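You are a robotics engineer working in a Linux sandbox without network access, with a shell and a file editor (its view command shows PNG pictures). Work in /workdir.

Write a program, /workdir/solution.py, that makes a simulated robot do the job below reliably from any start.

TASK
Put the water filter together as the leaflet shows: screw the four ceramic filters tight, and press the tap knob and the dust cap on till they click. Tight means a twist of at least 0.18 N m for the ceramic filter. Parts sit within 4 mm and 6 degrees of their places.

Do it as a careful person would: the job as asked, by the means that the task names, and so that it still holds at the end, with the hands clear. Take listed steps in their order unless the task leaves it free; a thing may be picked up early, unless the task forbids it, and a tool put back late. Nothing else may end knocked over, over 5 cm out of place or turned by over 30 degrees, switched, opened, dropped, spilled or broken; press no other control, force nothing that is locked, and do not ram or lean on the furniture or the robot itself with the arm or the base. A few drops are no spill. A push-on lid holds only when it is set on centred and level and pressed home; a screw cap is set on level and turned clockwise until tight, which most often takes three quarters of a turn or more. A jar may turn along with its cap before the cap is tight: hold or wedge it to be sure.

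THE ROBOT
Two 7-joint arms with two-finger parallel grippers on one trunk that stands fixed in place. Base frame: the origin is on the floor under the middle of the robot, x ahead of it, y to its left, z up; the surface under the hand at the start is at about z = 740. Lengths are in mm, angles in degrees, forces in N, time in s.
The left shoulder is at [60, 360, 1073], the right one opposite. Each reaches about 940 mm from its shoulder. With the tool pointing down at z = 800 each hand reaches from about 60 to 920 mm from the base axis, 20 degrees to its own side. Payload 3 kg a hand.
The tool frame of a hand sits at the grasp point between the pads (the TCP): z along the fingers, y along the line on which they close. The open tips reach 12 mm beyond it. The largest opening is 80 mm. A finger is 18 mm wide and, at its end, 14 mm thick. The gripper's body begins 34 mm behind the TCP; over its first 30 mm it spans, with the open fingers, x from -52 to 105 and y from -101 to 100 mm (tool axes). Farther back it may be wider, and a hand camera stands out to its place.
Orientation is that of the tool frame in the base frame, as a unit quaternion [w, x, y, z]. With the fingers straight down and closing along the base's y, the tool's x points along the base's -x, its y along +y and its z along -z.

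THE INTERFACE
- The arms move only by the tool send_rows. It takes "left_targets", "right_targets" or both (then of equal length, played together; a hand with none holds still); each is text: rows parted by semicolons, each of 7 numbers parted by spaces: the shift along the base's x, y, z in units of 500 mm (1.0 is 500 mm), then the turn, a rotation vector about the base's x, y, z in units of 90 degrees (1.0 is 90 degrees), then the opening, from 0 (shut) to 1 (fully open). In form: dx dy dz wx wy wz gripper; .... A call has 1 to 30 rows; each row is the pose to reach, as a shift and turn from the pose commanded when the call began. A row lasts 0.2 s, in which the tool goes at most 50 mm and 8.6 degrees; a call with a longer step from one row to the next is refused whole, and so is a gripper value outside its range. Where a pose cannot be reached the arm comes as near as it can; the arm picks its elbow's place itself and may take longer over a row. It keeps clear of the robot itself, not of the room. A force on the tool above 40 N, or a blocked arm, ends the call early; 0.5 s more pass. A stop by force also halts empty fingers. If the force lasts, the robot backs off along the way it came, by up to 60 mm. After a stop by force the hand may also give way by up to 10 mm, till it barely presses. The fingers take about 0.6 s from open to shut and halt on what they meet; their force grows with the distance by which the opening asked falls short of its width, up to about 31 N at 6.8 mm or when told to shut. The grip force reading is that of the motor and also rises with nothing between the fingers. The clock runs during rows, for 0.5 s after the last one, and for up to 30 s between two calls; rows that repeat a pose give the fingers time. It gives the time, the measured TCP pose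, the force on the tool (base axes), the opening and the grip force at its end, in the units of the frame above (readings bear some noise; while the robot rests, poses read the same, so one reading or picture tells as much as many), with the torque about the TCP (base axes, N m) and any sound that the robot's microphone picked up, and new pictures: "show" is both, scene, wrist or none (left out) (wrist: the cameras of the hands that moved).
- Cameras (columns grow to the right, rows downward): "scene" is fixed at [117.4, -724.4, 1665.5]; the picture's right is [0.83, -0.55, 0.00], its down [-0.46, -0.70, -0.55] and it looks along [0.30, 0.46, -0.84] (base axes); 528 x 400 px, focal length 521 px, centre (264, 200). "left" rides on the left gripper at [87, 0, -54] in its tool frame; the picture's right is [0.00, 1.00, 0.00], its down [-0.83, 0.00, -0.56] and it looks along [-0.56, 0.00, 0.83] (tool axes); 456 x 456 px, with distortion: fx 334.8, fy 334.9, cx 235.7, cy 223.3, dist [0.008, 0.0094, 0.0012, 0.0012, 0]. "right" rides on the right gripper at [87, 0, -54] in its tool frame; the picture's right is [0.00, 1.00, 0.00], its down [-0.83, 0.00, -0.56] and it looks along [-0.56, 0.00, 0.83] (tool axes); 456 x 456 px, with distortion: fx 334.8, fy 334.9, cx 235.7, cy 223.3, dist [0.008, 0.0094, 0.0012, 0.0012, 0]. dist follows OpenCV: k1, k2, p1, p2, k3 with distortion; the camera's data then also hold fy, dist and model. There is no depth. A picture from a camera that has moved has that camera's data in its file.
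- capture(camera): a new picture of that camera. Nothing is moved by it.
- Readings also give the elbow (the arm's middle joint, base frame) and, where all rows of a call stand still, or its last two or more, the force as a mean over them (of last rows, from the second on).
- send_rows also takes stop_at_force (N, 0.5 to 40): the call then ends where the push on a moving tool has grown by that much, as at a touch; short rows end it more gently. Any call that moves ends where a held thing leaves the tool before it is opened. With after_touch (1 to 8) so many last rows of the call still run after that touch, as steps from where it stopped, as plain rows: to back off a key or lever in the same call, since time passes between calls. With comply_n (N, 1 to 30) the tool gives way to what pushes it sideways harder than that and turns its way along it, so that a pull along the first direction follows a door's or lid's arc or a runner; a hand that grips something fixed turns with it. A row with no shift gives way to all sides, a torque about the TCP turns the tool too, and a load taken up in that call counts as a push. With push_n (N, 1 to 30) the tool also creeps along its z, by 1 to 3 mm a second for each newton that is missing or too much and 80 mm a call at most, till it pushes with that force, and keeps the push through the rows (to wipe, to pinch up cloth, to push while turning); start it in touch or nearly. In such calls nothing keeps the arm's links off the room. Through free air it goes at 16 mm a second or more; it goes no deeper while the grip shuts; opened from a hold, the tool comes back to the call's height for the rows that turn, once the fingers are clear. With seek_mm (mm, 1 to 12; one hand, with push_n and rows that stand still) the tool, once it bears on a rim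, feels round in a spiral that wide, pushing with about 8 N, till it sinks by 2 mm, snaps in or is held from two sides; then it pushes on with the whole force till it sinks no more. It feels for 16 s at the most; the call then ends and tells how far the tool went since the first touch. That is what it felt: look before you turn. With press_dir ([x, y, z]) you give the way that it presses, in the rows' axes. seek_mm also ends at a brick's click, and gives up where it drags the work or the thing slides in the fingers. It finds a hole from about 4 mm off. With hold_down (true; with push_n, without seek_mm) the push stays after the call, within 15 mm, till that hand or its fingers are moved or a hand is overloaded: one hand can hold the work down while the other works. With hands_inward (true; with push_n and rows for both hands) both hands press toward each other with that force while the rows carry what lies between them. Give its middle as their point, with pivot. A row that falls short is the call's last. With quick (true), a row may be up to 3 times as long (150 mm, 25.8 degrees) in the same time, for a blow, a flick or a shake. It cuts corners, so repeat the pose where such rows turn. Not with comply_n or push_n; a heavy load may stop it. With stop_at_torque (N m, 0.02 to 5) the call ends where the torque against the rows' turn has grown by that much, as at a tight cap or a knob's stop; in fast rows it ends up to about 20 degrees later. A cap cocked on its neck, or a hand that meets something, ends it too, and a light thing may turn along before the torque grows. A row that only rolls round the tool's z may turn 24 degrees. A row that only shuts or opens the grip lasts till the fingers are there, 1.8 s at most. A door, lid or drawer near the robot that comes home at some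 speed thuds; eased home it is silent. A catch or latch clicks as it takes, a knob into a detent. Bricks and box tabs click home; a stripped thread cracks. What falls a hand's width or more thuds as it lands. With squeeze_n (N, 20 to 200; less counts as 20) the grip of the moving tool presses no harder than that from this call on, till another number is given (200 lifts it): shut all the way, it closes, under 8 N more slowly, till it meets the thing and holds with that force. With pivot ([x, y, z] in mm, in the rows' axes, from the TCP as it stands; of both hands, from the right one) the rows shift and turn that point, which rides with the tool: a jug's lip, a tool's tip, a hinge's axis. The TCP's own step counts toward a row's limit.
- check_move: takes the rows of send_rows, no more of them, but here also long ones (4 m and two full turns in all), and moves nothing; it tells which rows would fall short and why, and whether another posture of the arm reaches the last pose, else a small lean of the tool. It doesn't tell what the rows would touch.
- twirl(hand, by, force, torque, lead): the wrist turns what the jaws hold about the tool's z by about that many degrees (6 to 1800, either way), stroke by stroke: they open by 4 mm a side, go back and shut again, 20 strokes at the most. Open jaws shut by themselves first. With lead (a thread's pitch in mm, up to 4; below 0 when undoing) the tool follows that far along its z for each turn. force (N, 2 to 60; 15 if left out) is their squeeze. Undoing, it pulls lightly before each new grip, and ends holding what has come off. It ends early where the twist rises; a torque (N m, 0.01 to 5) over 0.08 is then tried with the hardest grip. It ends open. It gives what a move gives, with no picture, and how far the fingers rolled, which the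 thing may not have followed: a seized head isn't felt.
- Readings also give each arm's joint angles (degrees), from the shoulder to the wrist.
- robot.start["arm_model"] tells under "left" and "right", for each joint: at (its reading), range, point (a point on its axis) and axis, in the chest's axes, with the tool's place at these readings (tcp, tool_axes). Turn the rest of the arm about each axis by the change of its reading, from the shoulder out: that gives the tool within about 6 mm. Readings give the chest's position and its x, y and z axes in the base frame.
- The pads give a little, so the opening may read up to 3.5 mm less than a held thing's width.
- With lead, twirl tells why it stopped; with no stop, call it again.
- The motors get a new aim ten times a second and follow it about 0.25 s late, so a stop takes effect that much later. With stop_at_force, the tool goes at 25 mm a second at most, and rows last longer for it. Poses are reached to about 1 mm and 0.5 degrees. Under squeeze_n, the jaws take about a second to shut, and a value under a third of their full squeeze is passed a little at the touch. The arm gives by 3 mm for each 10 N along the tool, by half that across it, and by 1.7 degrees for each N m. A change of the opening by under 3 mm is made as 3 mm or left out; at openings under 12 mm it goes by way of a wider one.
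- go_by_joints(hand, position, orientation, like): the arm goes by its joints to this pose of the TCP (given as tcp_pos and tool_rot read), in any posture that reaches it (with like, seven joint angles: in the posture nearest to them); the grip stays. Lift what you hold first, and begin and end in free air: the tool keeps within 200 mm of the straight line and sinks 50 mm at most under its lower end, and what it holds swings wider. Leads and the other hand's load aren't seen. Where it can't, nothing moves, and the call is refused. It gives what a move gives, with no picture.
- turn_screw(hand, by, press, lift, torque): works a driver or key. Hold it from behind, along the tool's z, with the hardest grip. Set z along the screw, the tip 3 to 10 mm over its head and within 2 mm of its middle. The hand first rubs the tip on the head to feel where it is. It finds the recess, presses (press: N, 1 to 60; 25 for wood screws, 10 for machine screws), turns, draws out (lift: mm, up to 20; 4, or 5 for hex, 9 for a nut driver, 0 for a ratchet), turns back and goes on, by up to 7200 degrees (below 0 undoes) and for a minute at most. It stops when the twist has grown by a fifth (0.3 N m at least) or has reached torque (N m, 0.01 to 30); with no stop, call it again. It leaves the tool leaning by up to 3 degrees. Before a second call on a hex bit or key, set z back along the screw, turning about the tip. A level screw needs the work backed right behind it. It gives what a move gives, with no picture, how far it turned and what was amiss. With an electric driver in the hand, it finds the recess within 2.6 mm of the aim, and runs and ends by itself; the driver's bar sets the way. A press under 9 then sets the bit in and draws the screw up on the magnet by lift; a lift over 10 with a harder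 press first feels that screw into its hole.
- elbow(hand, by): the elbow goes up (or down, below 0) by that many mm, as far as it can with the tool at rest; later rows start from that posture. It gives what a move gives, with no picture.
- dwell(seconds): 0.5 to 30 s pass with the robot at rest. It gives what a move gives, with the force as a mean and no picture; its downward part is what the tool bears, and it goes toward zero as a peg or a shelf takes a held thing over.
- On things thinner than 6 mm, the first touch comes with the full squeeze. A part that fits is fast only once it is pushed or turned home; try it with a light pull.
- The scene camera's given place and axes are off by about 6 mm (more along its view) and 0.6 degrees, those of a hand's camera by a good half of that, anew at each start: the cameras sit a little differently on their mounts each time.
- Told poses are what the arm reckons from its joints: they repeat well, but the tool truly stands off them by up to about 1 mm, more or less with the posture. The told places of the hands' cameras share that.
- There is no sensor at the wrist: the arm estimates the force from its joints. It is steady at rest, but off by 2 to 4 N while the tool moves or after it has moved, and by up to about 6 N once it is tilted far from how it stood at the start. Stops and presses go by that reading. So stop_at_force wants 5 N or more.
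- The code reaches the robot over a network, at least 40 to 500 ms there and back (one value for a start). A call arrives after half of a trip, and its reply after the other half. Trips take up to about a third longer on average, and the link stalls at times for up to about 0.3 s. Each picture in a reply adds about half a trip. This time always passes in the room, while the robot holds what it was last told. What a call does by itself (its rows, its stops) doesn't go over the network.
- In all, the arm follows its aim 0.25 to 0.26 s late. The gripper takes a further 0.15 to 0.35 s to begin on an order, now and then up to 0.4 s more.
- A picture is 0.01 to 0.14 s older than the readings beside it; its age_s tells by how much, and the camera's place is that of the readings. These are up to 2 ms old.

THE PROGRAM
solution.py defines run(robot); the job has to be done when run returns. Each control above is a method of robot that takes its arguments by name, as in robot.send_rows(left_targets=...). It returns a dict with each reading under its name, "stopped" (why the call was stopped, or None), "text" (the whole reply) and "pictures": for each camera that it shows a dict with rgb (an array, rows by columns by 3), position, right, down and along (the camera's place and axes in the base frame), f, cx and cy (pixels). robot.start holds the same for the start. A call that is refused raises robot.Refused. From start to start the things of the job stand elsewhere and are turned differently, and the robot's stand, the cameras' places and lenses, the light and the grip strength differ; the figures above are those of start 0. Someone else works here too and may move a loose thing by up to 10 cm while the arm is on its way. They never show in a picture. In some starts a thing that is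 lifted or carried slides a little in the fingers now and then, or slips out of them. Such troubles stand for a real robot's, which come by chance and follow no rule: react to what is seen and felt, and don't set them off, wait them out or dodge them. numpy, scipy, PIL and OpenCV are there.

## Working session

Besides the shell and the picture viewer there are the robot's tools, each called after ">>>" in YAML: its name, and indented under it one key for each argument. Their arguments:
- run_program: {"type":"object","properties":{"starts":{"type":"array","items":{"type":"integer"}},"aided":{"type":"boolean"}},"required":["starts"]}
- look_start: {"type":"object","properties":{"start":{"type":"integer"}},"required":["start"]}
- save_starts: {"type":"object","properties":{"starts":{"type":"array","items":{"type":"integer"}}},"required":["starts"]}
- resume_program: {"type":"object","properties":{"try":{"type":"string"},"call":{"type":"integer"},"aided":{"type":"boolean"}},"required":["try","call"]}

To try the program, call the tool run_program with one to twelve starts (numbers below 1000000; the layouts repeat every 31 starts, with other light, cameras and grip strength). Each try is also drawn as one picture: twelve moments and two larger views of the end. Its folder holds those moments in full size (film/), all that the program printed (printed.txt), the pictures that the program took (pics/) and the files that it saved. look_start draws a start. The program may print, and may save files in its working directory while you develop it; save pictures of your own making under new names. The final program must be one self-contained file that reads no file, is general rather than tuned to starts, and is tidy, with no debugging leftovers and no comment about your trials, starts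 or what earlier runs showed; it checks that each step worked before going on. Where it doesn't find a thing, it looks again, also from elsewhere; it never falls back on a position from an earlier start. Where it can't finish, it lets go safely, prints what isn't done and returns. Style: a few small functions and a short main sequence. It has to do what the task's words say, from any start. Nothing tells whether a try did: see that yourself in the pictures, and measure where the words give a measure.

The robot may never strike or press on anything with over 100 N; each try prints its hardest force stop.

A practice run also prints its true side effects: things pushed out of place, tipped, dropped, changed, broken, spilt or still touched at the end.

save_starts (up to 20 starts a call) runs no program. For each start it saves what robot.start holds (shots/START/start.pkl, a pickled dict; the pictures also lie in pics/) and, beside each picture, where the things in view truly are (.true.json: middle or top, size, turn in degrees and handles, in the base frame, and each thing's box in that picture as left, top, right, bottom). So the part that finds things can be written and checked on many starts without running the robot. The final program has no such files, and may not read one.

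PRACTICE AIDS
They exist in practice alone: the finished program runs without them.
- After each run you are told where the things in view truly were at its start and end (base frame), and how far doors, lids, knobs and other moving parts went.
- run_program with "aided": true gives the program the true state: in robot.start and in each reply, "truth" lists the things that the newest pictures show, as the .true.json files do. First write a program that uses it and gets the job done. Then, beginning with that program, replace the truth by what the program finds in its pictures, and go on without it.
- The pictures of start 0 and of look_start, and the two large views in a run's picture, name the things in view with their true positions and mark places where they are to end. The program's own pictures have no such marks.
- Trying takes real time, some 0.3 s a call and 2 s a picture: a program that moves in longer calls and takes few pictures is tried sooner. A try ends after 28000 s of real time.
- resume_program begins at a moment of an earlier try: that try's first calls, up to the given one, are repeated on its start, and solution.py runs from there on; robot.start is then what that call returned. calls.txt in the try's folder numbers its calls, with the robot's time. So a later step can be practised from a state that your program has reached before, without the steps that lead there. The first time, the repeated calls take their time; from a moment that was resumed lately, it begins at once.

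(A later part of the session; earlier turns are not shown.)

```bash
cd /workdir && wc -l src/*.py tmp/dev_head.py tmp/exp1.py && cat src/a_head.py src/b_parts.py
```

```text
   64 src/a_head.py
  185 src/b_parts.py
  226 src/c_vision.py
   79 src/d_arm.py
  167 src/e_scene.py
  136 src/f_hand.py
   54 src/g_survey.py
  138 src/h_moves.py
   39 tmp/dev_head.py
   67 tmp/exp1.py
 1155 total
"""Assembles the water filter in the order of its leaflet. Lengths are in mm, poses are 4x4 matrices."""
import collections
import itertools
from functools import cached_property

import cv2
import numpy as np
from scipy import ndimage
from scipy.spatial.transform import Rotation

TABLE, MAT = 740.0, 749.0
X, Y, Z = np.eye(3)


class Trouble(Exception):
    """A step did not work out."""


# ---------------------------------------------------------------- poses

def unit(v):
    return v / (np.linalg.norm(v, axis=-1, keepdims=True) + 1e-12)


def turn(axis, degrees):
    return Rotation.from_rotvec(np.multiply(axis, degrees), degrees=True).as_matrix()


def pose(position=(0, 0, 0), rotation=np.eye(3)):
    T = np.eye(4)
    T[:3, :3], T[:3, 3] = rotation, position
    return T


def inverse(T):
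    return pose(-T[:3, :3].T @ T[:3, 3], T[:3, :3].T)


def carry(T, points):
    return np.asarray(points, float) @ T[:3, :3].T + T[:3, 3]


def moved(T, shift, degrees=(0, 0, 0)):
    """T shifted along the base's axes and turned about its own origin."""
    return pose(T[:3, 3] + shift, turn(degrees, 1) @ T[:3, :3])


def difference(A, B):
    """The shift and the turn (a rotation vector in degrees) that lead from A to B."""
    return np.r_[B[:3, 3] - A[:3, 3], Rotation.from_matrix(B[:3, :3] @ A[:3, :3].T).as_rotvec(degrees=True)]


def angle(u, v):
    return np.degrees(np.arctan2(np.linalg.norm(np.cross(u, v)), np.dot(u, v)))


def aligning(u, v):
    """The shortest rotation that takes direction u to direction v."""
    return turn(unit(np.cross(u, v) + 1e-9 * X), angle(u, v))


def heading(v):
    return np.degrees(np.arctan2(v[1], v[0]))


# ---------------------------------------------------------------- the parts

# Middle and reach of each colour in log(red / green), log(blue / green) and brightness.
COLOURS = {"pale": (0.01, -0.07, 200, 0.13, 0.16, 155), "black": (-0.02, -0.03, 20, 0.17, 0.17, 50),
           "red": (0.9, -0.2, 80, 0.55, 0.4, 200), "blue": (-0.5, 0.35, 80, 0.42, 0.23, 200),
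           "yellow": (0.12, -0.95, 80, 0.25, 0.5, 200), "brown": (0.15, -0.28, 70, 0.13, 0.17, 100),
           "tint": (-0.26, 0.05, 110, 0.19, 0.12, 200), "green": (-0.25, -0.18, 80, 0.16, 0.13, 200)}


class Shape:
    """Solids of revolution with parallel axes. A solid is (x, y, profile); a profile runs
    anticlockwise through corners (radius, height, colour of the face that follows)."""

    def __init__(self, *solids, clear=False):
        self.clear, self.fields, self.colours = clear, [], []
        faces, rings = [], []
        for x, y, profile in solids:
            corners = np.array([corner[:2] for corner in profile], float)
            normals = unit(np.roll(corners, -1, 0) - corners)[:, ::-1] * [1, -1]
            for i, (r, h, colour) in enumerate(profile):
                r1, h1 = corners[(i + 1) % len(corners)]
                if r or r1:
                    faces.append([x, y, r, h, r1, h1, *normals[i]])
                    self.colours.append(list(COLOURS).index(colour) if colour else -1)
                if r:
                    rings.append([x, y, r, h, *normals[i], *normals[i - 1]])
            inside = np.zeros((400, 220), np.uint8)
            cv2.fillPoly(inside, [np.round(corners + [0, 120]).astype(np.int32)], 1)
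            field = ndimage.distance_transform_edt(1 - inside) - ndimage.distance_transform_edt(inside) + inside
            self.fields.append((x, y, field))
        self.faces, self.rings = np.array(faces), np.array(rings)
        self.radius, self.height = self.rings[:, 2].max(), self.rings[:, 3].max()
        self.skin, self.normals, face = self.on_faces(max(4, self.radius / 8))
        self.telling = list(set(self.colours) - {-1, 0}) or [0]
        self.colours = np.array(self.colours)[face]

    @staticmethod
    def around(rows, angles):
        """Points and normals for rows of (x, y, radius, height, normal's radial and axial part)."""
        x, y, r, h, radial, axial = rows.T
        c, s = np.cos(angles), np.sin(angles)
        return np.c_[x + r * c, y + r * s, h], np.c_[radial * c, radial * s, axial]

    @staticmethod
    def spread(counts):
        """For so many samples on each item: the item's index and the sample's place in 0..1."""
        index = np.repeat(np.arange(len(counts)), counts)
        return index, (np.arange(len(index)) - (np.cumsum(counts) - counts)[index] + 0.5) / counts[index]

    def along_faces(self, step):
        f = self.faces
        index, part = self.spread(np.maximum(np.linalg.norm(f[:, 4:6] - f[:, 2:4], axis=1) // step, 1).astype(int))
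        f = f[index]
        return np.c_[f[:, :2], f[:, 2:4] + part[:, None] * (f[:, 4:6] - f[:, 2:4]), f[:, 6:]], index

    def on_faces(self, step):
        """Points all over the surface, with their normals and the faces that they lie on."""
        rows, face = self.along_faces(step)
        index, part = self.spread(np.maximum(6.3 * rows[:, 2] // step, 3).astype(int))
        return *self.around(rows[index], 2 * np.pi * part), face[index]

    def outline(self, eye, step):
        """Points, tangents, normals and weights of the rims and of the silhouette as seen from eye."""
        index, part = self.spread(np.maximum(6.3 * self.rings[:, 2] // step, 8).astype(int))
        rims, after = self.around(self.rings[index, :6], 2 * np.pi * part)
        before = self.around(self.rings[index][:, [0, 1, 2, 3, 6, 7]], 2 * np.pi * part)[1]
        crease = (before * (eye - rims)).sum(1) * (after * (eye - rims)).sum(1) > 0
        rim_tangents = np.c_[-np.sin(2 * np.pi * part), np.cos(2 * np.pi * part), 0 * part]
        rows = self.along_faces(step)[0]
        rows = rows[rows[:, 4] > 0.05]
        away = eye[:2] - rows[:, :2]
        cosine = (rows[:, 2] - rows[:, 5] * (eye[2] - rows[:, 3]) / rows[:, 4]) / (np.linalg.norm(away, axis=1) + 1e-6)
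        rows, away, cosine = (a[np.abs(cosine) < 1] for a in (rows, away, cosine))
        angles = (np.arctan2(away[:, 1], away[:, 0]) + np.outer([-1, 1], np.arccos(cosine))).ravel()
        sides, side_normals = self.around(np.tile(rows, (2, 1)), angles)
        side_tangents = np.cross(side_normals, np.c_[-np.sin(angles), np.cos(angles), 0 * angles])
        return (np.r_[rims, sides], np.r_[rim_tangents, side_tangents], np.r_[unit(before + after), side_normals],
                np.r_[np.where(crease, 0.35, 1), np.ones(len(sides))])

    def hides(self, points, eye):
        """Whether the shape lies between each point and the eye."""
        hidden = np.zeros(len(points), bool)
        rays = eye - points
        middle = [0, 0, self.height / 2] - points
        near = np.linalg.norm(np.cross(unit(rays), middle), axis=1) < 1.2 * np.hypot(self.radius, self.height / 2)
        if self.clear or not near.any():
            return hidden
        x, y, r0, h0, r1, h1 = self.faces[:, :6].T
        ox, oy, oh = points[near, :1] - x, points[near, 1:2] - y, points[near, 2:] - h0
        dx, dy, dh = rays[near, :1], rays[near, 1:2], rays[near, 2:] + 1e-9
        flat = h0 == h1
        rise, spread = np.where(flat, 1, h1 - h0), np.where(flat, r1 - r0, 1)
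        r, dr = r0 + oh * (r1 - r0) / rise, dh * (r1 - r0) / rise
        a, b, c = dx * dx + dy * dy - dr * dr + 1e-9, ox * dx + oy * dy - r * dr, ox * ox + oy * oy - r * r
        root = b * b - a * c
        t = np.where(flat, -oh / dh, (np.array([-1, 1])[:, None, None] * np.sqrt(np.abs(root)) - b) / a)
        part = np.where(flat, (np.hypot(ox + t * dx, oy + t * dy) - r0) / spread, (oh + t * dh) / rise)
        hidden[near] = ((flat | (root > 0)) & (part >= 0) & (part <= 1) & (t > 0) & (t < 1)).any((0, 2))
        return hidden

    def lowest(self, rotation):
        """The height of the lowest point when the shape is turned so about its origin."""
        return (self.rings[:, [0, 1, 3]] @ rotation[2] - self.rings[:, 2] * np.hypot(*rotation[2, :2])).min()

    def distance(self, points):
        found = np.inf
        for x, y, field in self.fields:
            row = np.clip(points[..., 2] + 120.5, 0, 399).astype(int)
            column = np.minimum(np.hypot(points[..., 0] - x, points[..., 1] - y) + 0.5, 219).astype(int)
            found = np.minimum(found, field[row, column])
        return found


def solid(colour, *corners, at=(0, 0)):
    """A solid of one colour; a corner that names a colour changes it from there on."""
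    profile = []
    for r, h, *name in corners:
        colour = name[0] if name else colour
        profile.append((r, h, colour))
    return *at, profile


def cartridge(colour, nub):
    return Shape(solid(colour, (0, 0), (19.9, 0), (19.9, 55), (15, 59), (9, 59, nub), (9, 79), (8, 80), (0, 80)))


STUDS = [(30, 30), (-30, 30), (-30, -30), (30, -30)]
TAP, SOCKETS = (98, 0), {"black": (0, -32), "beige": (0, 32)}
SOCKET = (21.3, 50), (26.3, 50), (26.3, 70), (22.3, 70)
SHAPES = {
    "tank": Shape(solid("blue", (0, 0), (75, 0), (75, 44, None), (75, 140), (71.7, 140), (71.7, 50, "pale"), (0, 50)),
                  solid("pale", (0, 56), (13, 56), (13, 84), (9.5, 84), (8, 60), (0, 60), at=TAP),
                  solid("black", *SOCKET, at=SOCKETS["black"]), solid("brown", *SOCKET, at=SOCKETS["beige"])),
    "knob": Shape(solid("pale", (0, 0), (6.3, 0), (7.2, 3), (7.2, 20, "red"), (12.8, 20), (12.8, 32), (11, 34), (0, 34))),
    "black": cartridge("black", "black"),
    "beige": cartridge("brown", "brown"),
    "plate": Shape(solid("blue", (0, 0), (71, 0), (71, 7), (79.2, 7), (79.2, 22.6), (76, 22.6), (76, 11), (6.9, 11),
                         (6.9, 41), (0, 41)),
                   *[solid("pale", (0, 11), (5, 11), (5, 31), (4, 32), (0, 32), at=stud) for stud in STUDS]),
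    "washer": Shape(solid("red", (6.7, 0), (14.9, 0), (14.9, 8), (6.7, 8))),
    "filter": Shape(solid("pale", (0, 16), (5.5, 16), (7.3, 0), (19, 0), (19, 15), (18.4, 56), (14, 62), (12.8, 62),
                          (12.8, 78.5), (11.3, 80), (0, 80))),
    "clear": Shape(solid("tint", (71.8, 0), (74.9, 0), (74.9, 98), (71.8, 98)), clear=True),
    "lid": Shape(solid("blue", (23.2, 0), (71, 0), (71, 7), (78, 7), (78, 11), (27, 11), (27, 27), (23.2, 27))),
    "cup": Shape(solid("pale", (0, 0), (20.3, 0), (21, 14), (27, 14), (27, 27), (19.3, 27), (17.4, 4), (0, 4))),
    "plug": Shape(solid("yellow", (0, 0), (16.5, 0), (16.5, 33), (14.5, 35), (0, 35))),
    "cap": Shape(solid("black", (0, 14), (18, 14), (18, 0), (27, 0), (27, 17), (24, 20), (0, 20))),
}


class Part:
    def __init__(self, kind, T):
        self.kind, self.shape, self.T = kind, SHAPES[kind], T

    @property
    def axis(self):
        return self.T[:3, 2]

    @property
    def middle(self):
        return carry(self.T, [0, 0, self.shape.height / 2])

    def hides(self, points, eye):
        back = inverse(self.T)
        return self.shape.hides(carry(back, points), carry(back, eye))

    def distance(self, points):
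        return self.shape.distance(carry(inverse(self.T), points))


class Block:
    """A box with the given half sizes about the origin of T."""

    def __init__(self, T, half):
        self.T, self.half = T, np.array(half)

    def hides(self, points, eye):
        points, eye = carry(inverse(self.T), points), carry(inverse(self.T), eye)
        crossings = (np.array([-self.half, self.half])[:, None] - points) / (eye - points + 1e-9)
        return np.maximum(crossings.min(0).max(1), 0) < np.minimum(crossings.max(0).min(1), 1)

    def distance(self, points):
        beyond = np.abs(carry(inverse(self.T), points)) - self.half
        return np.linalg.norm(np.maximum(beyond, 0), axis=-1) + np.minimum(beyond.max(-1), 0)
```

```bash
cd /workdir && cat src/c_vision.py src/d_arm.py
```

```text
# ---------------------------------------------------------------- seeing

def box_corners(xs, ys, zs):
    return np.array(list(itertools.product(xs, ys, zs)), float)


def camera_pose(picture):
    axes = np.transpose([picture["right"], picture["down"], picture["along"]])
    return pose(picture["position"], Rotation.from_matrix(axes).as_matrix())


def some(count, *arrays):
    """At most so many rows of the arrays, evenly picked."""
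    picked = np.unique(np.linspace(0, len(arrays[0]) - 1, min(count, len(arrays[0]))).astype(int))
    return [array[picked] for array in arrays]


class Camera:
    """A hand's camera: the error of its mount, and the gains that give the bright table its usual colour."""

    def __init__(self, picture):
        pixels = picture["rgb"].reshape(-1, 3).astype(float)
        bright = pixels[pixels.sum(1) >= np.percentile(pixels.sum(1), 75)]
        self.mount, self.gains = pose(), np.float32([167, 165, 152] / np.median(bright, axis=0))


class View:
    """A picture from a hand's camera, freed of distortion and colour cast."""

    def __init__(self, picture, camera, tool, opening):
        self.camera, self.told = camera, camera_pose(picture)
        self.focal = np.array([picture["f"], picture.get("fy", picture["f"])])
        self.centre = np.array([picture["cx"], picture["cy"]])
        lens = np.array([[self.focal[0], 0, self.centre[0]], [0, self.focal[1], self.centre[1]], [0, 0, 1]])
        self.size = picture["rgb"].shape[1::-1]
        maps = cv2.initUndistortRectifyMap(lens, np.array(picture.get("dist", [0] * 5), float), None, lens, self.size, cv2.CV_32F)
        sharp = cv2.remap(picture["rgb"] * camera.gains, *maps, cv2.INTER_CUBIC, borderMode=cv2.BORDER_REPLICATE)
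        self.image = cv2.GaussianBlur(np.maximum(sharp, 0), (0, 0), 0.6)
        self.free = np.zeros(self.size[::-1], np.uint8)
        self.free[4:-4, 4:-4] = 1
        for side in (-1, 1):
            tip = box_corners((-11, 11), side * (opening / 2 + np.array([-1.5, 16])), (-11, 14))
            root = box_corners((-12, 12), side * (opening / 2 + np.array([5, 29])), (-40, -22))
            corners = self.project(carry(tool, np.r_[tip, root]))
            cv2.fillConvexPoly(self.free, cv2.convexHull(corners.round().astype(np.int32)), 0)

    @property
    def axes(self):
        return self.told[:3, :3] @ self.camera.mount[:3, :3]

    @property
    def eye(self):
        return carry(self.told, self.camera.mount[:3, 3])

    @cached_property
    def colours(self):
        """For each colour, how well each pixel matches it."""
        smooth = cv2.GaussianBlur(self.image, (0, 0), 1.2)
        red, green, blue = np.moveaxis(np.log(smooth + 8), 2, 0)
        values = np.dstack([red - green, blue - green, smooth.mean(2)])
        return np.float16([1 / (1 + (((values - c[:3]) / c[3:]) ** 2).sum(2) ** 4) for c in np.float32(list(COLOURS.values()))])

    @cached_property
    def nearby_edges(self):
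        """For each of eight directions, whether an edge across it lies near each pixel."""
        smooth = cv2.GaussianBlur(self.image, (0, 0), 0.9)
        down, right = np.gradient(smooth, axis=(0, 1))
        slopes = np.array([np.linalg.norm(np.cos(a) * right + np.sin(a) * down, axis=2) for a in np.arange(8) * np.pi / 8])
        strength = np.clip(slopes / (smooth.mean(2) + 40) / 0.05 - 0.3, 0, 1) * (slopes / (slopes.max(0) + 1e-6)) ** 6
        near = np.array([cv2.blur(cv2.dilate(np.float32(layer), np.ones((3, 3))), (3, 3)) for layer in strength])
        return np.float16(np.maximum(near - 0.5 * np.roll(near, 4, 0), 0))

    def hints(self, shape, points):
        """Whether a telling colour of the shape and an edge are seen within its radius of each point."""
        reach = shape.radius * self.focal[0] / np.linalg.norm(points - self.eye, axis=1) + 3
        marks = self.colours[shape.telling].max(0) > 0.6, self.nearby_edges.max(0) > 0.5
        return np.all([cv2.distanceTransform(np.uint8(~mark), cv2.DIST_L2, 3)[self.cells(points)] < reach for mark in marks], axis=0)

    def project(self, points):
        local = (points - self.eye) @ self.axes
        return local[..., :2] / np.maximum(local[..., 2:], 1) * self.focal + self.centre

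    def rays(self, pixels):
        return unit(np.c_[(pixels - self.centre) / self.focal, np.ones(len(pixels))]) @ self.axes.T

    def cells(self, points):
        """The rows and columns at which the points are seen."""
        column, row = np.moveaxis(np.clip(self.project(points) + 0.5, 0, np.subtract(self.size, 1)).astype(int), -1, 0)
        return row, column

    def sees(self, points, things):
        seen = self.free[self.cells(points)] > 0
        for thing in things:
            seen[seen] = ~thing.hides(points[seen], self.eye)
        return seen

    def outline(self, part, step):
        """The part's outline, as far as it does not hide it itself: points, the directions across it
        in the picture, and weights."""
        eye = carry(inverse(part.T), self.eye)
        points, tangents, normals, weights = part.shape.outline(eye, step)
        seen = ~part.shape.hides(points + 0.15 * normals, eye)
        points, ahead = carry(part.T, (points + 0.02 * normals)[seen]), carry(part.T, (points + 0.02 * normals + 0.1 * tangents)[seen])
        return points, unit(self.project(ahead) - self.project(points))[:, ::-1] * [1, -1], weights[seen]

    def skin(self, part, count):
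        """Points of the part's surface that face the camera, and their colours' numbers."""
        shape, eye = part.shape, carry(inverse(part.T), self.eye)
        facing = ((unit(eye - shape.skin) * shape.normals).sum(1) > 0.4) & (shape.colours >= 0)
        points, colours = some(3 * count, (shape.skin + 0.3 * shape.normals)[facing], shape.colours[facing])
        seen = ~shape.hides(points, eye)
        return some(count, carry(part.T, points[seen]), colours[seen])

    def edges(self, part, others, window):
        """For the part's visible outline: its points, their directions across it in the picture, the
        offsets to the nearest clear edge along these, the points' weights and those edges' strength."""
        step = np.clip(np.linalg.norm(part.middle - self.eye) / 100, 1.2, 4) * (1.5 if part.shape.radius > 50 else 1)
        points, across, weights = self.outline(part, step)
        seen = self.sees(points + unit(self.eye - points), others)
        points, across, weights = points[seen], across[seen], weights[seen]
        if not len(points):
            return points, across, *np.zeros((3, 0))
        pixels, along = self.project(points), across[:, ::-1] * [1, -1]
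        offsets = np.arange(-window - 1, window + 1.1, 0.5)
        lines = [np.float32(pixels[:, None] + side * along[:, None] + offsets[:, None] * across[:, None]) for side in (-1.3, 0, 1.3)]
        profile = sum(cv2.remap(self.image, line, None, cv2.INTER_CUBIC) for line in lines) / 3
        slope = np.linalg.norm(profile[:, 2:] - profile[:, :-2], axis=2)
        left, middle, right = slope[:, :-2], slope[:, 1:-1], slope[:, 2:]
        contrast = middle / (profile[:, 2:-2].mean(2) + 40)
        strength = np.clip(contrast / 0.08 - 0.25, 0, 1) * (middle >= np.maximum(left, right))
        merit = (strength + np.minimum(contrast, 0.4) * (strength > 0)) * np.exp(-(offsets[2:-2] / window) ** 2)
        best = np.arange(len(points)), merit.argmax(1)
        fraction = 0.25 * (left[best] - right[best]) / np.minimum(left[best] - 2 * middle[best] + right[best], -1e-6)
        return points, across, offsets[2:-2][best[1]] + np.clip(fraction, -0.5, 0.5), weights, strength[best]


def fit(part, frame, slack, views, others, windows, guess=np.zeros(6), calibrate=False):
    """Moves the part, first by the guess, then till its outline lies on the pictures' edges. slack tells how far it
    is expected to shift along and turn about the frame's axes. With calibrate, the camera's mount is fitted too."""
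    start, camera = inverse(frame) @ part.T, views[0].camera
    slack, state = np.r_[slack, 3, 3, 8, 0.4, 0.4, 0.4], np.r_[guess, difference(pose(), camera.mount) * calibrate]
    part.T = frame @ moved(pose(), state[:3], state[3:6]) @ start
    for window in windows:
        rows, offsets, weights = [], [], []
        for view in views:
            points, across, offset, weight, strength = view.edges(part, others, window)
            local, pull = (points - view.eye) @ view.axes, across * view.focal
            pull = np.c_[pull, -(pull * local[:, :2]).sum(1) / local[:, 2]] / local[:, 2:]
            lever, in_frame = carry(inverse(frame), points) - state[:3], pull @ view.axes.T @ frame[:3, :3]
            rows.append(np.c_[in_frame, np.radians(np.cross(lever, in_frame)),
                              -pull * calibrate, -np.radians(np.cross(local, pull)) * calibrate])
            offsets.append(offset)
            weights.append(weight * strength)
        J, offset, weight = np.concatenate(rows), np.concatenate(offsets), np.concatenate(weights)
        change = np.zeros(12)
        for width in (1, 0.6, 0.4, 0.3, 0.3):
            trust = 0.6 * weight / max(1, window / 3) ** 2 / (1 + ((J @ change - offset) / (width * window)) ** 2) ** 2
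            change = np.linalg.solve(J.T * trust @ J + np.diag(slack ** -2.0), J.T @ (trust * offset) - state / slack ** 2)
        state += change
        part.T = frame @ moved(pose(), state[:3], state[3:6]) @ start
        if calibrate:
            camera.mount = moved(pose(), state[6:9], state[9:])


def agreement(part, views, others=()):
    """The share of the part's visible outline that lies on edges, and of its visible surface that has its colours."""
    sums = np.array([0, 8, 0, 3.0])
    for view in views:
        offset, weight, strength = view.edges(part, others, 1.5)[2:]
        points, colours = view.skin(part, 60)
        match = view.colours[colours, *view.cells(points)][view.sees(points, others)]
        sums += (weight * strength * np.exp(-offset ** 2)).sum(), weight.sum(), match.sum(), len(match)
    return sums[0] / sums[1], sums[2] / sums[3]


def grade(part, views, others=()):
    edges, colours = agreement(part, views, others)
    return edges * min(1, colours / 0.7)


def refine(part, views, others, frame, likely, slack, wide, tries=8):
    """Fits the part near its likely pose, and more widely round its present one in case that fits clearly
    better. Gives the grade."""
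    start, results, chance = part.T, [], np.random.default_rng(0)
    for attempt in range(2 + tries):
        part.T, room = (likely, slack) if attempt < 2 else (start, wide)
        guess = chance.normal(size=6) * room * (0.7 if attempt > 3 else 0)
        fit(part, frame, room, views, others, ((3, 2, 1.5, 1.5), (8, 5, 3, 2, 1.5))[attempt % 2], guess)
        results.append((grade(part, views, others) - 0.06 * (attempt > 1), part.T))
        best, part.T = max(results, key=lambda result: result[0])
        if attempt and (best > 0.75 or best < 0.08 and attempt > 2):
            break
    return best


def rough_grades(part, shifts, views, seen):
    """A quick grade for the part moved by each of the shifts; seen tells for each view which of them it shows."""
    edge, outline, match, skin = np.zeros((4, len(shifts)))
    for view, shown in zip(views, seen):
        shown = shown & (edge * match >= 0.13 * outline * skin - 8)
        if not shown.any():
            continue
        points, across, weights = some(48, *view.outline(part, max(5, part.shape.radius / 4)))
        directions = np.round(np.arctan2(across[:, 1], across[:, 0]) * 8 / np.pi).astype(int) % 8
        cells = view.cells(points + shifts[shown, None])
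        weights = weights * view.free[cells]
        edge[shown] += (view.nearby_edges[directions, *cells] * weights).sum(1)
        outline[shown] += weights.sum(1)
        points, colours = view.skin(part, 14)
        cells = view.cells(points + shifts[shown, None])
        match[shown] += (view.colours[colours, *cells] * view.free[cells]).sum(1)
        skin[shown] += view.free[cells].sum(1)
    return edge / (outline + 20) * match / (skin + 6)


def calibrate(tank, views):
    """Finds the mount error of a camera from its views of the tank, starting from several guesses."""
    camera, start, results = views[0].camera, tank.T, []
    for depth, down in itertools.product((-10, -5, 0, 5, 10), (-2.5, 2.5)):
        camera.mount, tank.T = pose([0, down, depth]), start
        for windows, free in (((12, 8, 5), False), ((5, 4, 3, 2, 2, 1.5), True)):
            fit(tank, tank.T, [5, 5, 0.3, 0.1, 0.1, 5], views, (), windows, calibrate=free)
        results.append((agreement(tank, views)[0], camera.mount, tank.T))
    score, camera.mount, tank.T = max(results, key=lambda result: result[0])
    return score

# ---------------------------------------------------------------- the arms

def spheres(radius, xs, ys, zs):
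    return [(x, y, z, radius) for x in xs for y in ys for z in zs]


DOWN = np.diag([-1.0, 1.0, -1.0])
FINGER = np.array(spheres(3, (-6, 0, 6), (3, 7, 11), (9, 3, -3, -8)) + [(0, 12, -15, 9), (0, 17, -23, 9), (0, 17, -30, 10)])
PALM = np.array(spheres(10, (-9, 9), np.linspace(-91, 91, 15), (-44,)) + spheres(22, (0,), np.linspace(-80, 80, 9), (-62, -85))
                + spheres(11, (-41,), (-7, 7), (-51, -62, -73)) + spheres(46, (0,), (0,), (-145, -185, -225))
                + [(90, 0, -61, 23), (65, 0, -73, 10), (45, 0, -83, 10), (0, -65, -122, 28), (0, 80, -112, 20)])


def hand_spheres(opening):
    finger = FINGER + [0, opening / 2, 0, 0]
    return np.r_[finger, finger * [1, -1, 1, 1], PALM]


def placed(poses, balls):
    """The spheres (x, y, z, radius), carried by each of the poses."""
    centres = balls[:, :3] @ poses[:, :3, :3].transpose(0, 2, 1) + poses[:, None, :3, 3]
    return np.dstack([centres, np.broadcast_to(balls[:, 3], centres.shape[:2])])


class Linkage:
    """Kinematics of one arm, for many postures (joint angles in degrees) at once."""
    REST, EASY = np.array([10, 5, 0, 115, 0, 60, -45]), np.array([90, 70, 60, 70, 90, 80, 200])

    def __init__(self, start, side):
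        model, chest = start["arm_model"][side], pose(start["chest position"], np.transpose(start["chest axes"]))
        self.zero, (self.low, self.high) = np.array(model["at"]), np.transpose(model["range"])
        self.points, self.axes = carry(chest, model["point"]), unit(model["axis"] @ chest[:3, :3].T)
        self.tool = chest @ pose(model["tcp"], Rotation.from_matrix(np.transpose(model["tool_axes"])).as_matrix())

    def forward(self, q):
        T, points, axes = np.tile(np.eye(4), (len(q), 1, 1)), [], []
        for point, axis, change in zip(self.points, self.axes, (q - self.zero).T):
            points.append(T[:, :3, :3] @ point + T[:, :3, 3])
            axes.append(T[:, :3, :3] @ axis)
            T[:, :3, :3] = T[:, :3, :3] @ turn(np.outer(change, axis), 1)
            T[:, :3, 3] = points[-1] - T[:, :3, :3] @ point
        return T @ self.tool, np.stack(points, 1), np.stack(axes, 1)

    def overrun(self, q):
        """How far, in tens of degrees, each joint is into the last stretch before a limit."""
        return (np.maximum(q - self.high + 25, 0) + np.minimum(q - self.low - 25, 0)) / 10

    def strain(self, q):
        straight = np.maximum(60 - q[:, 3], 0) / 15
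        return (((q - self.REST) / self.EASY) ** 2 + self.overrun(q) ** 2).sum(1) + straight ** 2

    def solve(self, goals, q, relax=0, steps=14):
        """Postures near q that reach the goals, and whether they do. The first steps also relax the posture."""
        for step in range(relax + steps):
            T, points, axes = self.forward(q)
            spin = Rotation.from_matrix(goals[:, :3, :3] @ T[:, :3, :3].transpose(0, 2, 1)).as_rotvec()
            error = np.c_[(goals[:, :3, 3] - T[:, :3, 3]) / 300, spin][:, :, None]
            J = np.dstack([np.cross(axes, T[:, None, :3, 3] - points) / 300, axes]).transpose(0, 2, 1)
            pull = -0.04 * (step < relax) * (100 * (q - self.REST) / self.EASY ** 2 + 2 * self.overrun(q))[:, :, None]
            share = J.transpose(0, 2, 1) / (1 + self.overrun(q) ** 4)[:, :, None]
            change = (pull + share @ np.linalg.solve(J @ share + 5e-4 * np.eye(6), error - J @ pull))[:, :, 0]
            change *= np.minimum(1, 0.5 / (np.abs(change).max(1, keepdims=True) + 1e-9))
            q = np.clip(q + np.degrees(change), self.low + 6, self.high - 6)
        return q, np.linalg.norm(error[:, :, 0], axis=1) < 3e-3

    def postures(self, goals):
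        """For each goal, several postures that reach it, and their strain (infinite where none does)."""
        seeds = np.array([[15, 15, j3, 115, j5, 50, j7] for j3, j5 in ((0, 0), (20, -80), (-20, 80)) for j7 in (-130, 40)])
        q, reached = self.solve(np.repeat(goals, len(seeds), 0), np.tile(seeds, (len(goals), 1)), relax=24, steps=8)
        return q.reshape(len(goals), -1, 7), np.where(reached, self.strain(q), np.inf).reshape(len(goals), -1)

    def spheres(self, q):
        """Spheres that cover the forearm and the wrist."""
        _, points, axes = self.forward(q)
        elbow, wrist, across = points[:, 3], points[:, 4], axes[:, 5]
        centres = [elbow + (wrist - elbow) * part for part in (0, 0.25, 0.5, 0.75)]
        centres += [wrist + across * 70, wrist - across * 25, wrist + across * 60 + (elbow - wrist) * 0.25]
        return np.dstack([np.stack(centres, 1), np.tile([80, 75, 65, 55, 58, 58, 55], (len(q), 1))])
```

```bash
cd /workdir && cat src/e_scene.py src/g_survey.py
```

```text
# ---------------------------------------------------------------- the scene

COUNTS = {"plate": 1, "lid": 1, "clear": 1, "filter": 4, "black": 1, "beige": 1, "cap": 1, "cup": 1, "plug": 1, "knob": 1, "washer": 4}
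FLOORS = {"tank": 50, "plate": 11, "lid": 11}


def gaps(balls, things):
    """The distance of each sphere (x, y, z, radius) from the nearest of the things."""
    found = np.full(balls.shape[:-1], 99.0)
    for thing in things:
        found = np.minimum(found, thing.distance(balls[..., :3]) - balls[..., 3])
    return found


def grid(step, low=(180, -750), high=(950, 750)):
    return np.stack(np.meshgrid(*[np.arange(a, b, step) for a, b in zip(low, high)], indexing="ij"), -1).astype(float)


def find_mat(views):
    """The green mat, as a block."""
    places = np.insert(grid(3), 2, MAT, axis=2)
    green = sum(view.colours[-1][view.cells(places)] * view.free[view.cells(places)] for view in views)
    seen = sum(view.free[view.cells(places)] for view in views)
    labels, count = ndimage.label(ndimage.binary_opening(green > 0.45 * seen, iterations=2))
    large = np.bincount(labels.ravel())[labels] * (labels > 0) > 500
    if not large.any():
        raise Trouble("the mat was not found")
    middle, size, yaw = cv2.minAreaRect(np.float32(places[large, :2]))
    return Block(pose([*middle, TABLE], turn(Z, yaw)), [size[0] / 2 + 1, size[1] / 2 + 1, MAT - TABLE])


def feature_points(views):
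    """Points in space where features that match between two views meet."""
    sift, matcher, found = cv2.SIFT_create(contrastThreshold=0.02), cv2.BFMatcher(), []
    features = [sift.detectAndCompute(np.uint8(view.image.mean(2).clip(0, 255)), view.free) for view in views]
    for (a, (keys_a, marks_a)), (b, (keys_b, marks_b)) in itertools.combinations(zip(views, features), 2):
        if min(len(keys_a), len(keys_b)) < 2:
            continue
        pairs = [(keys_a[best.queryIdx].pt, keys_b[best.trainIdx].pt)
                 for best, second in matcher.knnMatch(marks_a, marks_b, k=2) if best.distance < 0.8 * second.distance]
        pixels = np.reshape(pairs, (-1, 2, 2))
        ray_a, ray_b, base = a.rays(pixels[:, 0]), b.rays(pixels[:, 1]), b.eye - a.eye
        normal = np.cross(ray_a, ray_b)
        length = (np.cross(base, ray_b) * normal).sum(1) / ((normal ** 2).sum(1) + 1e-9)
        good = (np.abs(unit(normal) @ base) < 3) & (np.linalg.norm(normal, axis=1) > 0.15) & (length > 80) & (length < 900)
        found.extend(a.eye + (length[:, None] * ray_a)[good])
    return np.reshape(found, (-1, 3))


def find_leaflet(views, mat):
    """The leaflet's leaning board with the room behind it, as a list of at most one block."""
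    points = feature_points(views)
    points = points[(points[:, 2] > MAT + 10) & (mat.distance(points * [1, 1, 0] + TABLE * Z) > 10)]
    best, chance = points[:0], np.random.default_rng(0)
    for _ in range(1500 * (len(points) > 20)):
        a, b, c = points[chance.choice(len(points), 3, replace=False)]
        normal = unit(np.cross(b - a, c - a))
        near = np.abs((points - a) @ normal) < 4
        if 0.2 < abs(normal[2]) < 0.75 and near.sum() > len(best):
            best = points[near]
    if len(best) < 20:
        return []
    normal = np.linalg.svd(best - best.mean(0), full_matrices=False)[2][2]
    normal *= np.sign(normal[2])
    sideways = unit(np.cross(Z, normal))
    frame = pose(best.mean(0), np.c_[sideways, np.cross(normal, sideways), normal])
    across, foot = carry(inverse(frame), best)[:, 0], (TABLE - frame[2, 3]) / frame[2, 1]
    across = across[np.sort(np.abs(across[:, None] - across), axis=1)[:, 3] < 40]
    return [Block(frame @ pose([(across.min() + across.max()) / 2, foot + 140, -98]), [np.ptp(across) / 2 + 30, 180, 100])]


def attitudes(kind):
    """The ways in which a part of this kind may rest."""
    upright = [turn(Z, yaw) for yaw in {"tank": range(0, 360, 20), "plate": range(0, 90, 15)}.get(kind, [0])]
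    lying = [turn(Z, yaw) @ turn(Y, 90) for yaw in range(0, 360, 15)]
    return upright + lying * (kind in ("knob", "black", "beige", "filter", "plug"))


def resting(kind, rotation, place):
    """The pose of a part that rests with its middle above that place."""
    shape = SHAPES[kind]
    return pose([*(place - rotation @ Z * shape.height / 2)[:2], place[2] - shape.lowest(rotation)], rotation)


class Scene:
    """What is known of the table: the mat, the leaflet, the stack that is built so far and the loose parts."""

    def __init__(self):
        self.mat, self.stack, self.loose = Block(pose([550, 0, TABLE]), [1, 1, 1]), [], []
        self.fixtures = [Block(pose([600, 0, TABLE]), [400, 800, 200])]  # all the room that is not yet seen

    @property
    def ground(self):
        return [self.mat, Block(pose([600, 0, TABLE - 50]), [2000, 2000, 50])]

    def things(self, *without):
        return [thing for thing in self.fixtures + self.stack + self.loose if thing not in without]

    def floor(self, places):
        """The points under these places (x, y) on which something would come to rest."""
        points = np.insert(places, 2, MAT - 1, axis=1)
        points[:, 2] = np.where(self.mat.distance(points) < 0, MAT, TABLE)
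        for part in self.stack:
            if part.kind in FLOORS:
                points[np.linalg.norm(places - part.middle[:2], axis=1) < 72, 2] = part.T[2, 3] + FLOORS[part.kind]
        return points

    def guesses(self, kind, views, count):
        """The best rough matches for a part of this kind."""
        shape, found, best = SHAPES[kind], [], []
        places = self.floor(grid(4 if shape.radius < 50 else 6).reshape(-1, 2))
        places = places[np.all(np.abs(places - self.mat.T[:3, 3]) < np.abs(self.mat.T[:3, :3]) @ self.mat.half + (110, 260, 999), axis=1)]
        middles = places + Z * min(shape.radius, shape.height / 2)
        seen = np.array([view.sees(middles, self.things()) for view in views])
        likely = sum(shown * view.hints(shape, middles) for view, shown in zip(views, seen)) > 0.6 * seen.sum(0)
        places, seen = places[likely], seen[:, likely]
        tiles = np.unique(places // (160, 160, 40), axis=0, return_inverse=True)[1]
        for tile in np.unique(tiles):
            inside = tiles == tile
            middle = places[inside].mean(0)
            useful = np.argsort(-seen[:, inside].mean(1) * [1 + unit(view.eye - middle)[2] for view in views])[:4]
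            for rotation in attitudes(kind):
                grades = rough_grades(Part(kind, resting(kind, rotation, middle)), places[inside] - middle,
                                      [views[i] for i in useful], seen[useful][:, inside])
                found += [(grades[i], places[inside][i], rotation) for i in np.argsort(-grades)[:12] if grades[i] > 0.07]
        for _, place, rotation in sorted(found, key=lambda guess: -guess[0]):
            part = Part(kind, resting(kind, rotation, place))
            if len(best) < count and all(np.linalg.norm(part.middle - other.middle) > 25 or part.axis @ other.axis < 0 for other in best):
                best.append(part)
        return best

    def settle(self, part, views):
        """Fits a roughly known part to the views, most likely lying or standing flat. Gives its grade."""
        floor = self.floor(np.r_[[part.middle], part.middle + 1.2 * (carry(part.T, part.shape.skin) - part.middle)][:, :2])
        level = np.sign(part.axis[2]) * Z if abs(part.axis[2]) > 0.7 else unit(part.axis * [1, 1, 0])
        flat = resting(part.kind, aligning(part.axis, level) @ part.T[:3, :3], floor[0])
        uneven, slope = np.ptp(floor[:, 2]) > 0, 7 if max(part.shape.radius, part.shape.height) > 50 else 22
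        return refine(part, views, self.things(part), pose(part.middle), flat, [4, 4, 0.4, 0.1, 0.1, 8], [4, 4, 4, slope, slope, 8], 10 if uneven else 3)

    def showing(self, part, views):
        """The nearest of the views that show most of the part."""
        points = some(30, carry(part.T, part.shape.skin + 2 * part.shape.normals))[0]
        shown = [view for view in views if view.sees(points, self.things(part)).mean() > 0.6]
        return sorted(shown, key=lambda view: np.linalg.norm(view.eye - part.middle))[:4]

    def search(self, kind, views, count):
        """Up to so many parts of this kind that the views show and that are not yet known, the best first."""
        graded, found = [], []
        for part in self.guesses(kind, views, 2 * count + 3):
            if near := self.showing(part, views):
                graded.append((self.settle(part, near), part))
        self.log = sorted(graded, key=lambda entry: -entry[0])
        for score, part in sorted(graded, key=lambda entry: -entry[0]):
            skin = carry(part.T, part.shape.skin)
            if score > (0.2 if kind == "tank" else 0.33) and all((thing.distance(skin) < -2).mean() < 0.05 for thing in self.things() + found):
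                found.append(part)
        return found[:count]

    def update(self, views, held=()):
        """Forgets the loose parts that the views don't bear out, and looks in them for all that are missing."""
        for part in self.loose[:]:
            if (near := self.showing(part, views)) and self.settle(part, near) < 0.35:
                self.loose.remove(part)
        for kind, count in COUNTS.items():
            if missing := count - sum(part.kind == kind for part in (*self.stack, *self.loose, *held)):
                self.loose += self.search(kind, views, missing)

# ---------------------------------------------------------------- finding things

def look_round(arm, aims):
    """The views that the arm gets of the aims, each (point, distance, azimuth, elevation)."""
    arm.other.park()
    views = []
    for aim in aims:
        try:
            views.append(arm.look_at(*aim))
        except Trouble as trouble:
            print("One view is left out:", trouble)
    return views


def sweep(arms, aside=0):
    """Views of the whole mat and its surroundings, turned aside by so many degrees."""
    middle, views = arms[0].scene.mat.T[:3, 3], []
    for arm in arms:
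        views += look_round(arm, [(middle + (x, y * arm.sign, 0), 400, azimuth * arm.sign + aside, elevation) for x, y, azimuth, elevation in
                                  ((0, 460, 0, 80), (110, 400, 10, 55), (-20, 270, 0, 85), (110, 220, -15, 55), (0, 50, 0, 80))])
    return views


def find_tank(arms, views):
    """Finds the tank and calibrates both cameras on it. Gives the views taken for that."""
    scene, close = arms[0].scene, []
    scene.stack = []
    scene.stack = scene.search("tank", views, 1)
    if not scene.stack:
        raise Trouble("the tank was not found")
    tank = scene.stack[0]
    tank.T = pose([*tank.T[:2, 3], MAT], turn(Z, heading(tank.T[:, 0])))
    for arm in arms:
        taken = look_round(arm, [(tank.middle + 20 * Z, 250, azimuth - 35 * arm.sign, elevation)
                                 for azimuth, elevation in ((-80, 66), (0, 50), (80, 66), (0, 85))])
        if len(taken) < 3 or calibrate(tank, taken) < 0.5:
            raise Trouble(f"the {arm.side} camera could not be calibrated on the tank")
        log("calibration", arm.side, agreement(tank, taken)[0], difference(pose(), arm.camera.mount).round(2))
        close += taken
    return close


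def survey(arms):
    """Finds the mat, the leaflet, the tank and the loose parts."""
    scene = arms[0].scene
    views = [view for arm in arms for view in look_round(arm, [([540, 260 * arm.sign, MAT], 540, 0, 75)])]
    scene.mat = find_mat(views)
    views += sweep(arms[::-1])
    scene.fixtures = find_leaflet(views, scene.mat)
    views += find_tank(arms, views)
    scene.mat = find_mat(views)
    scene.fixtures = find_leaflet(views, scene.mat) or scene.fixtures
    scene.update(views)
```

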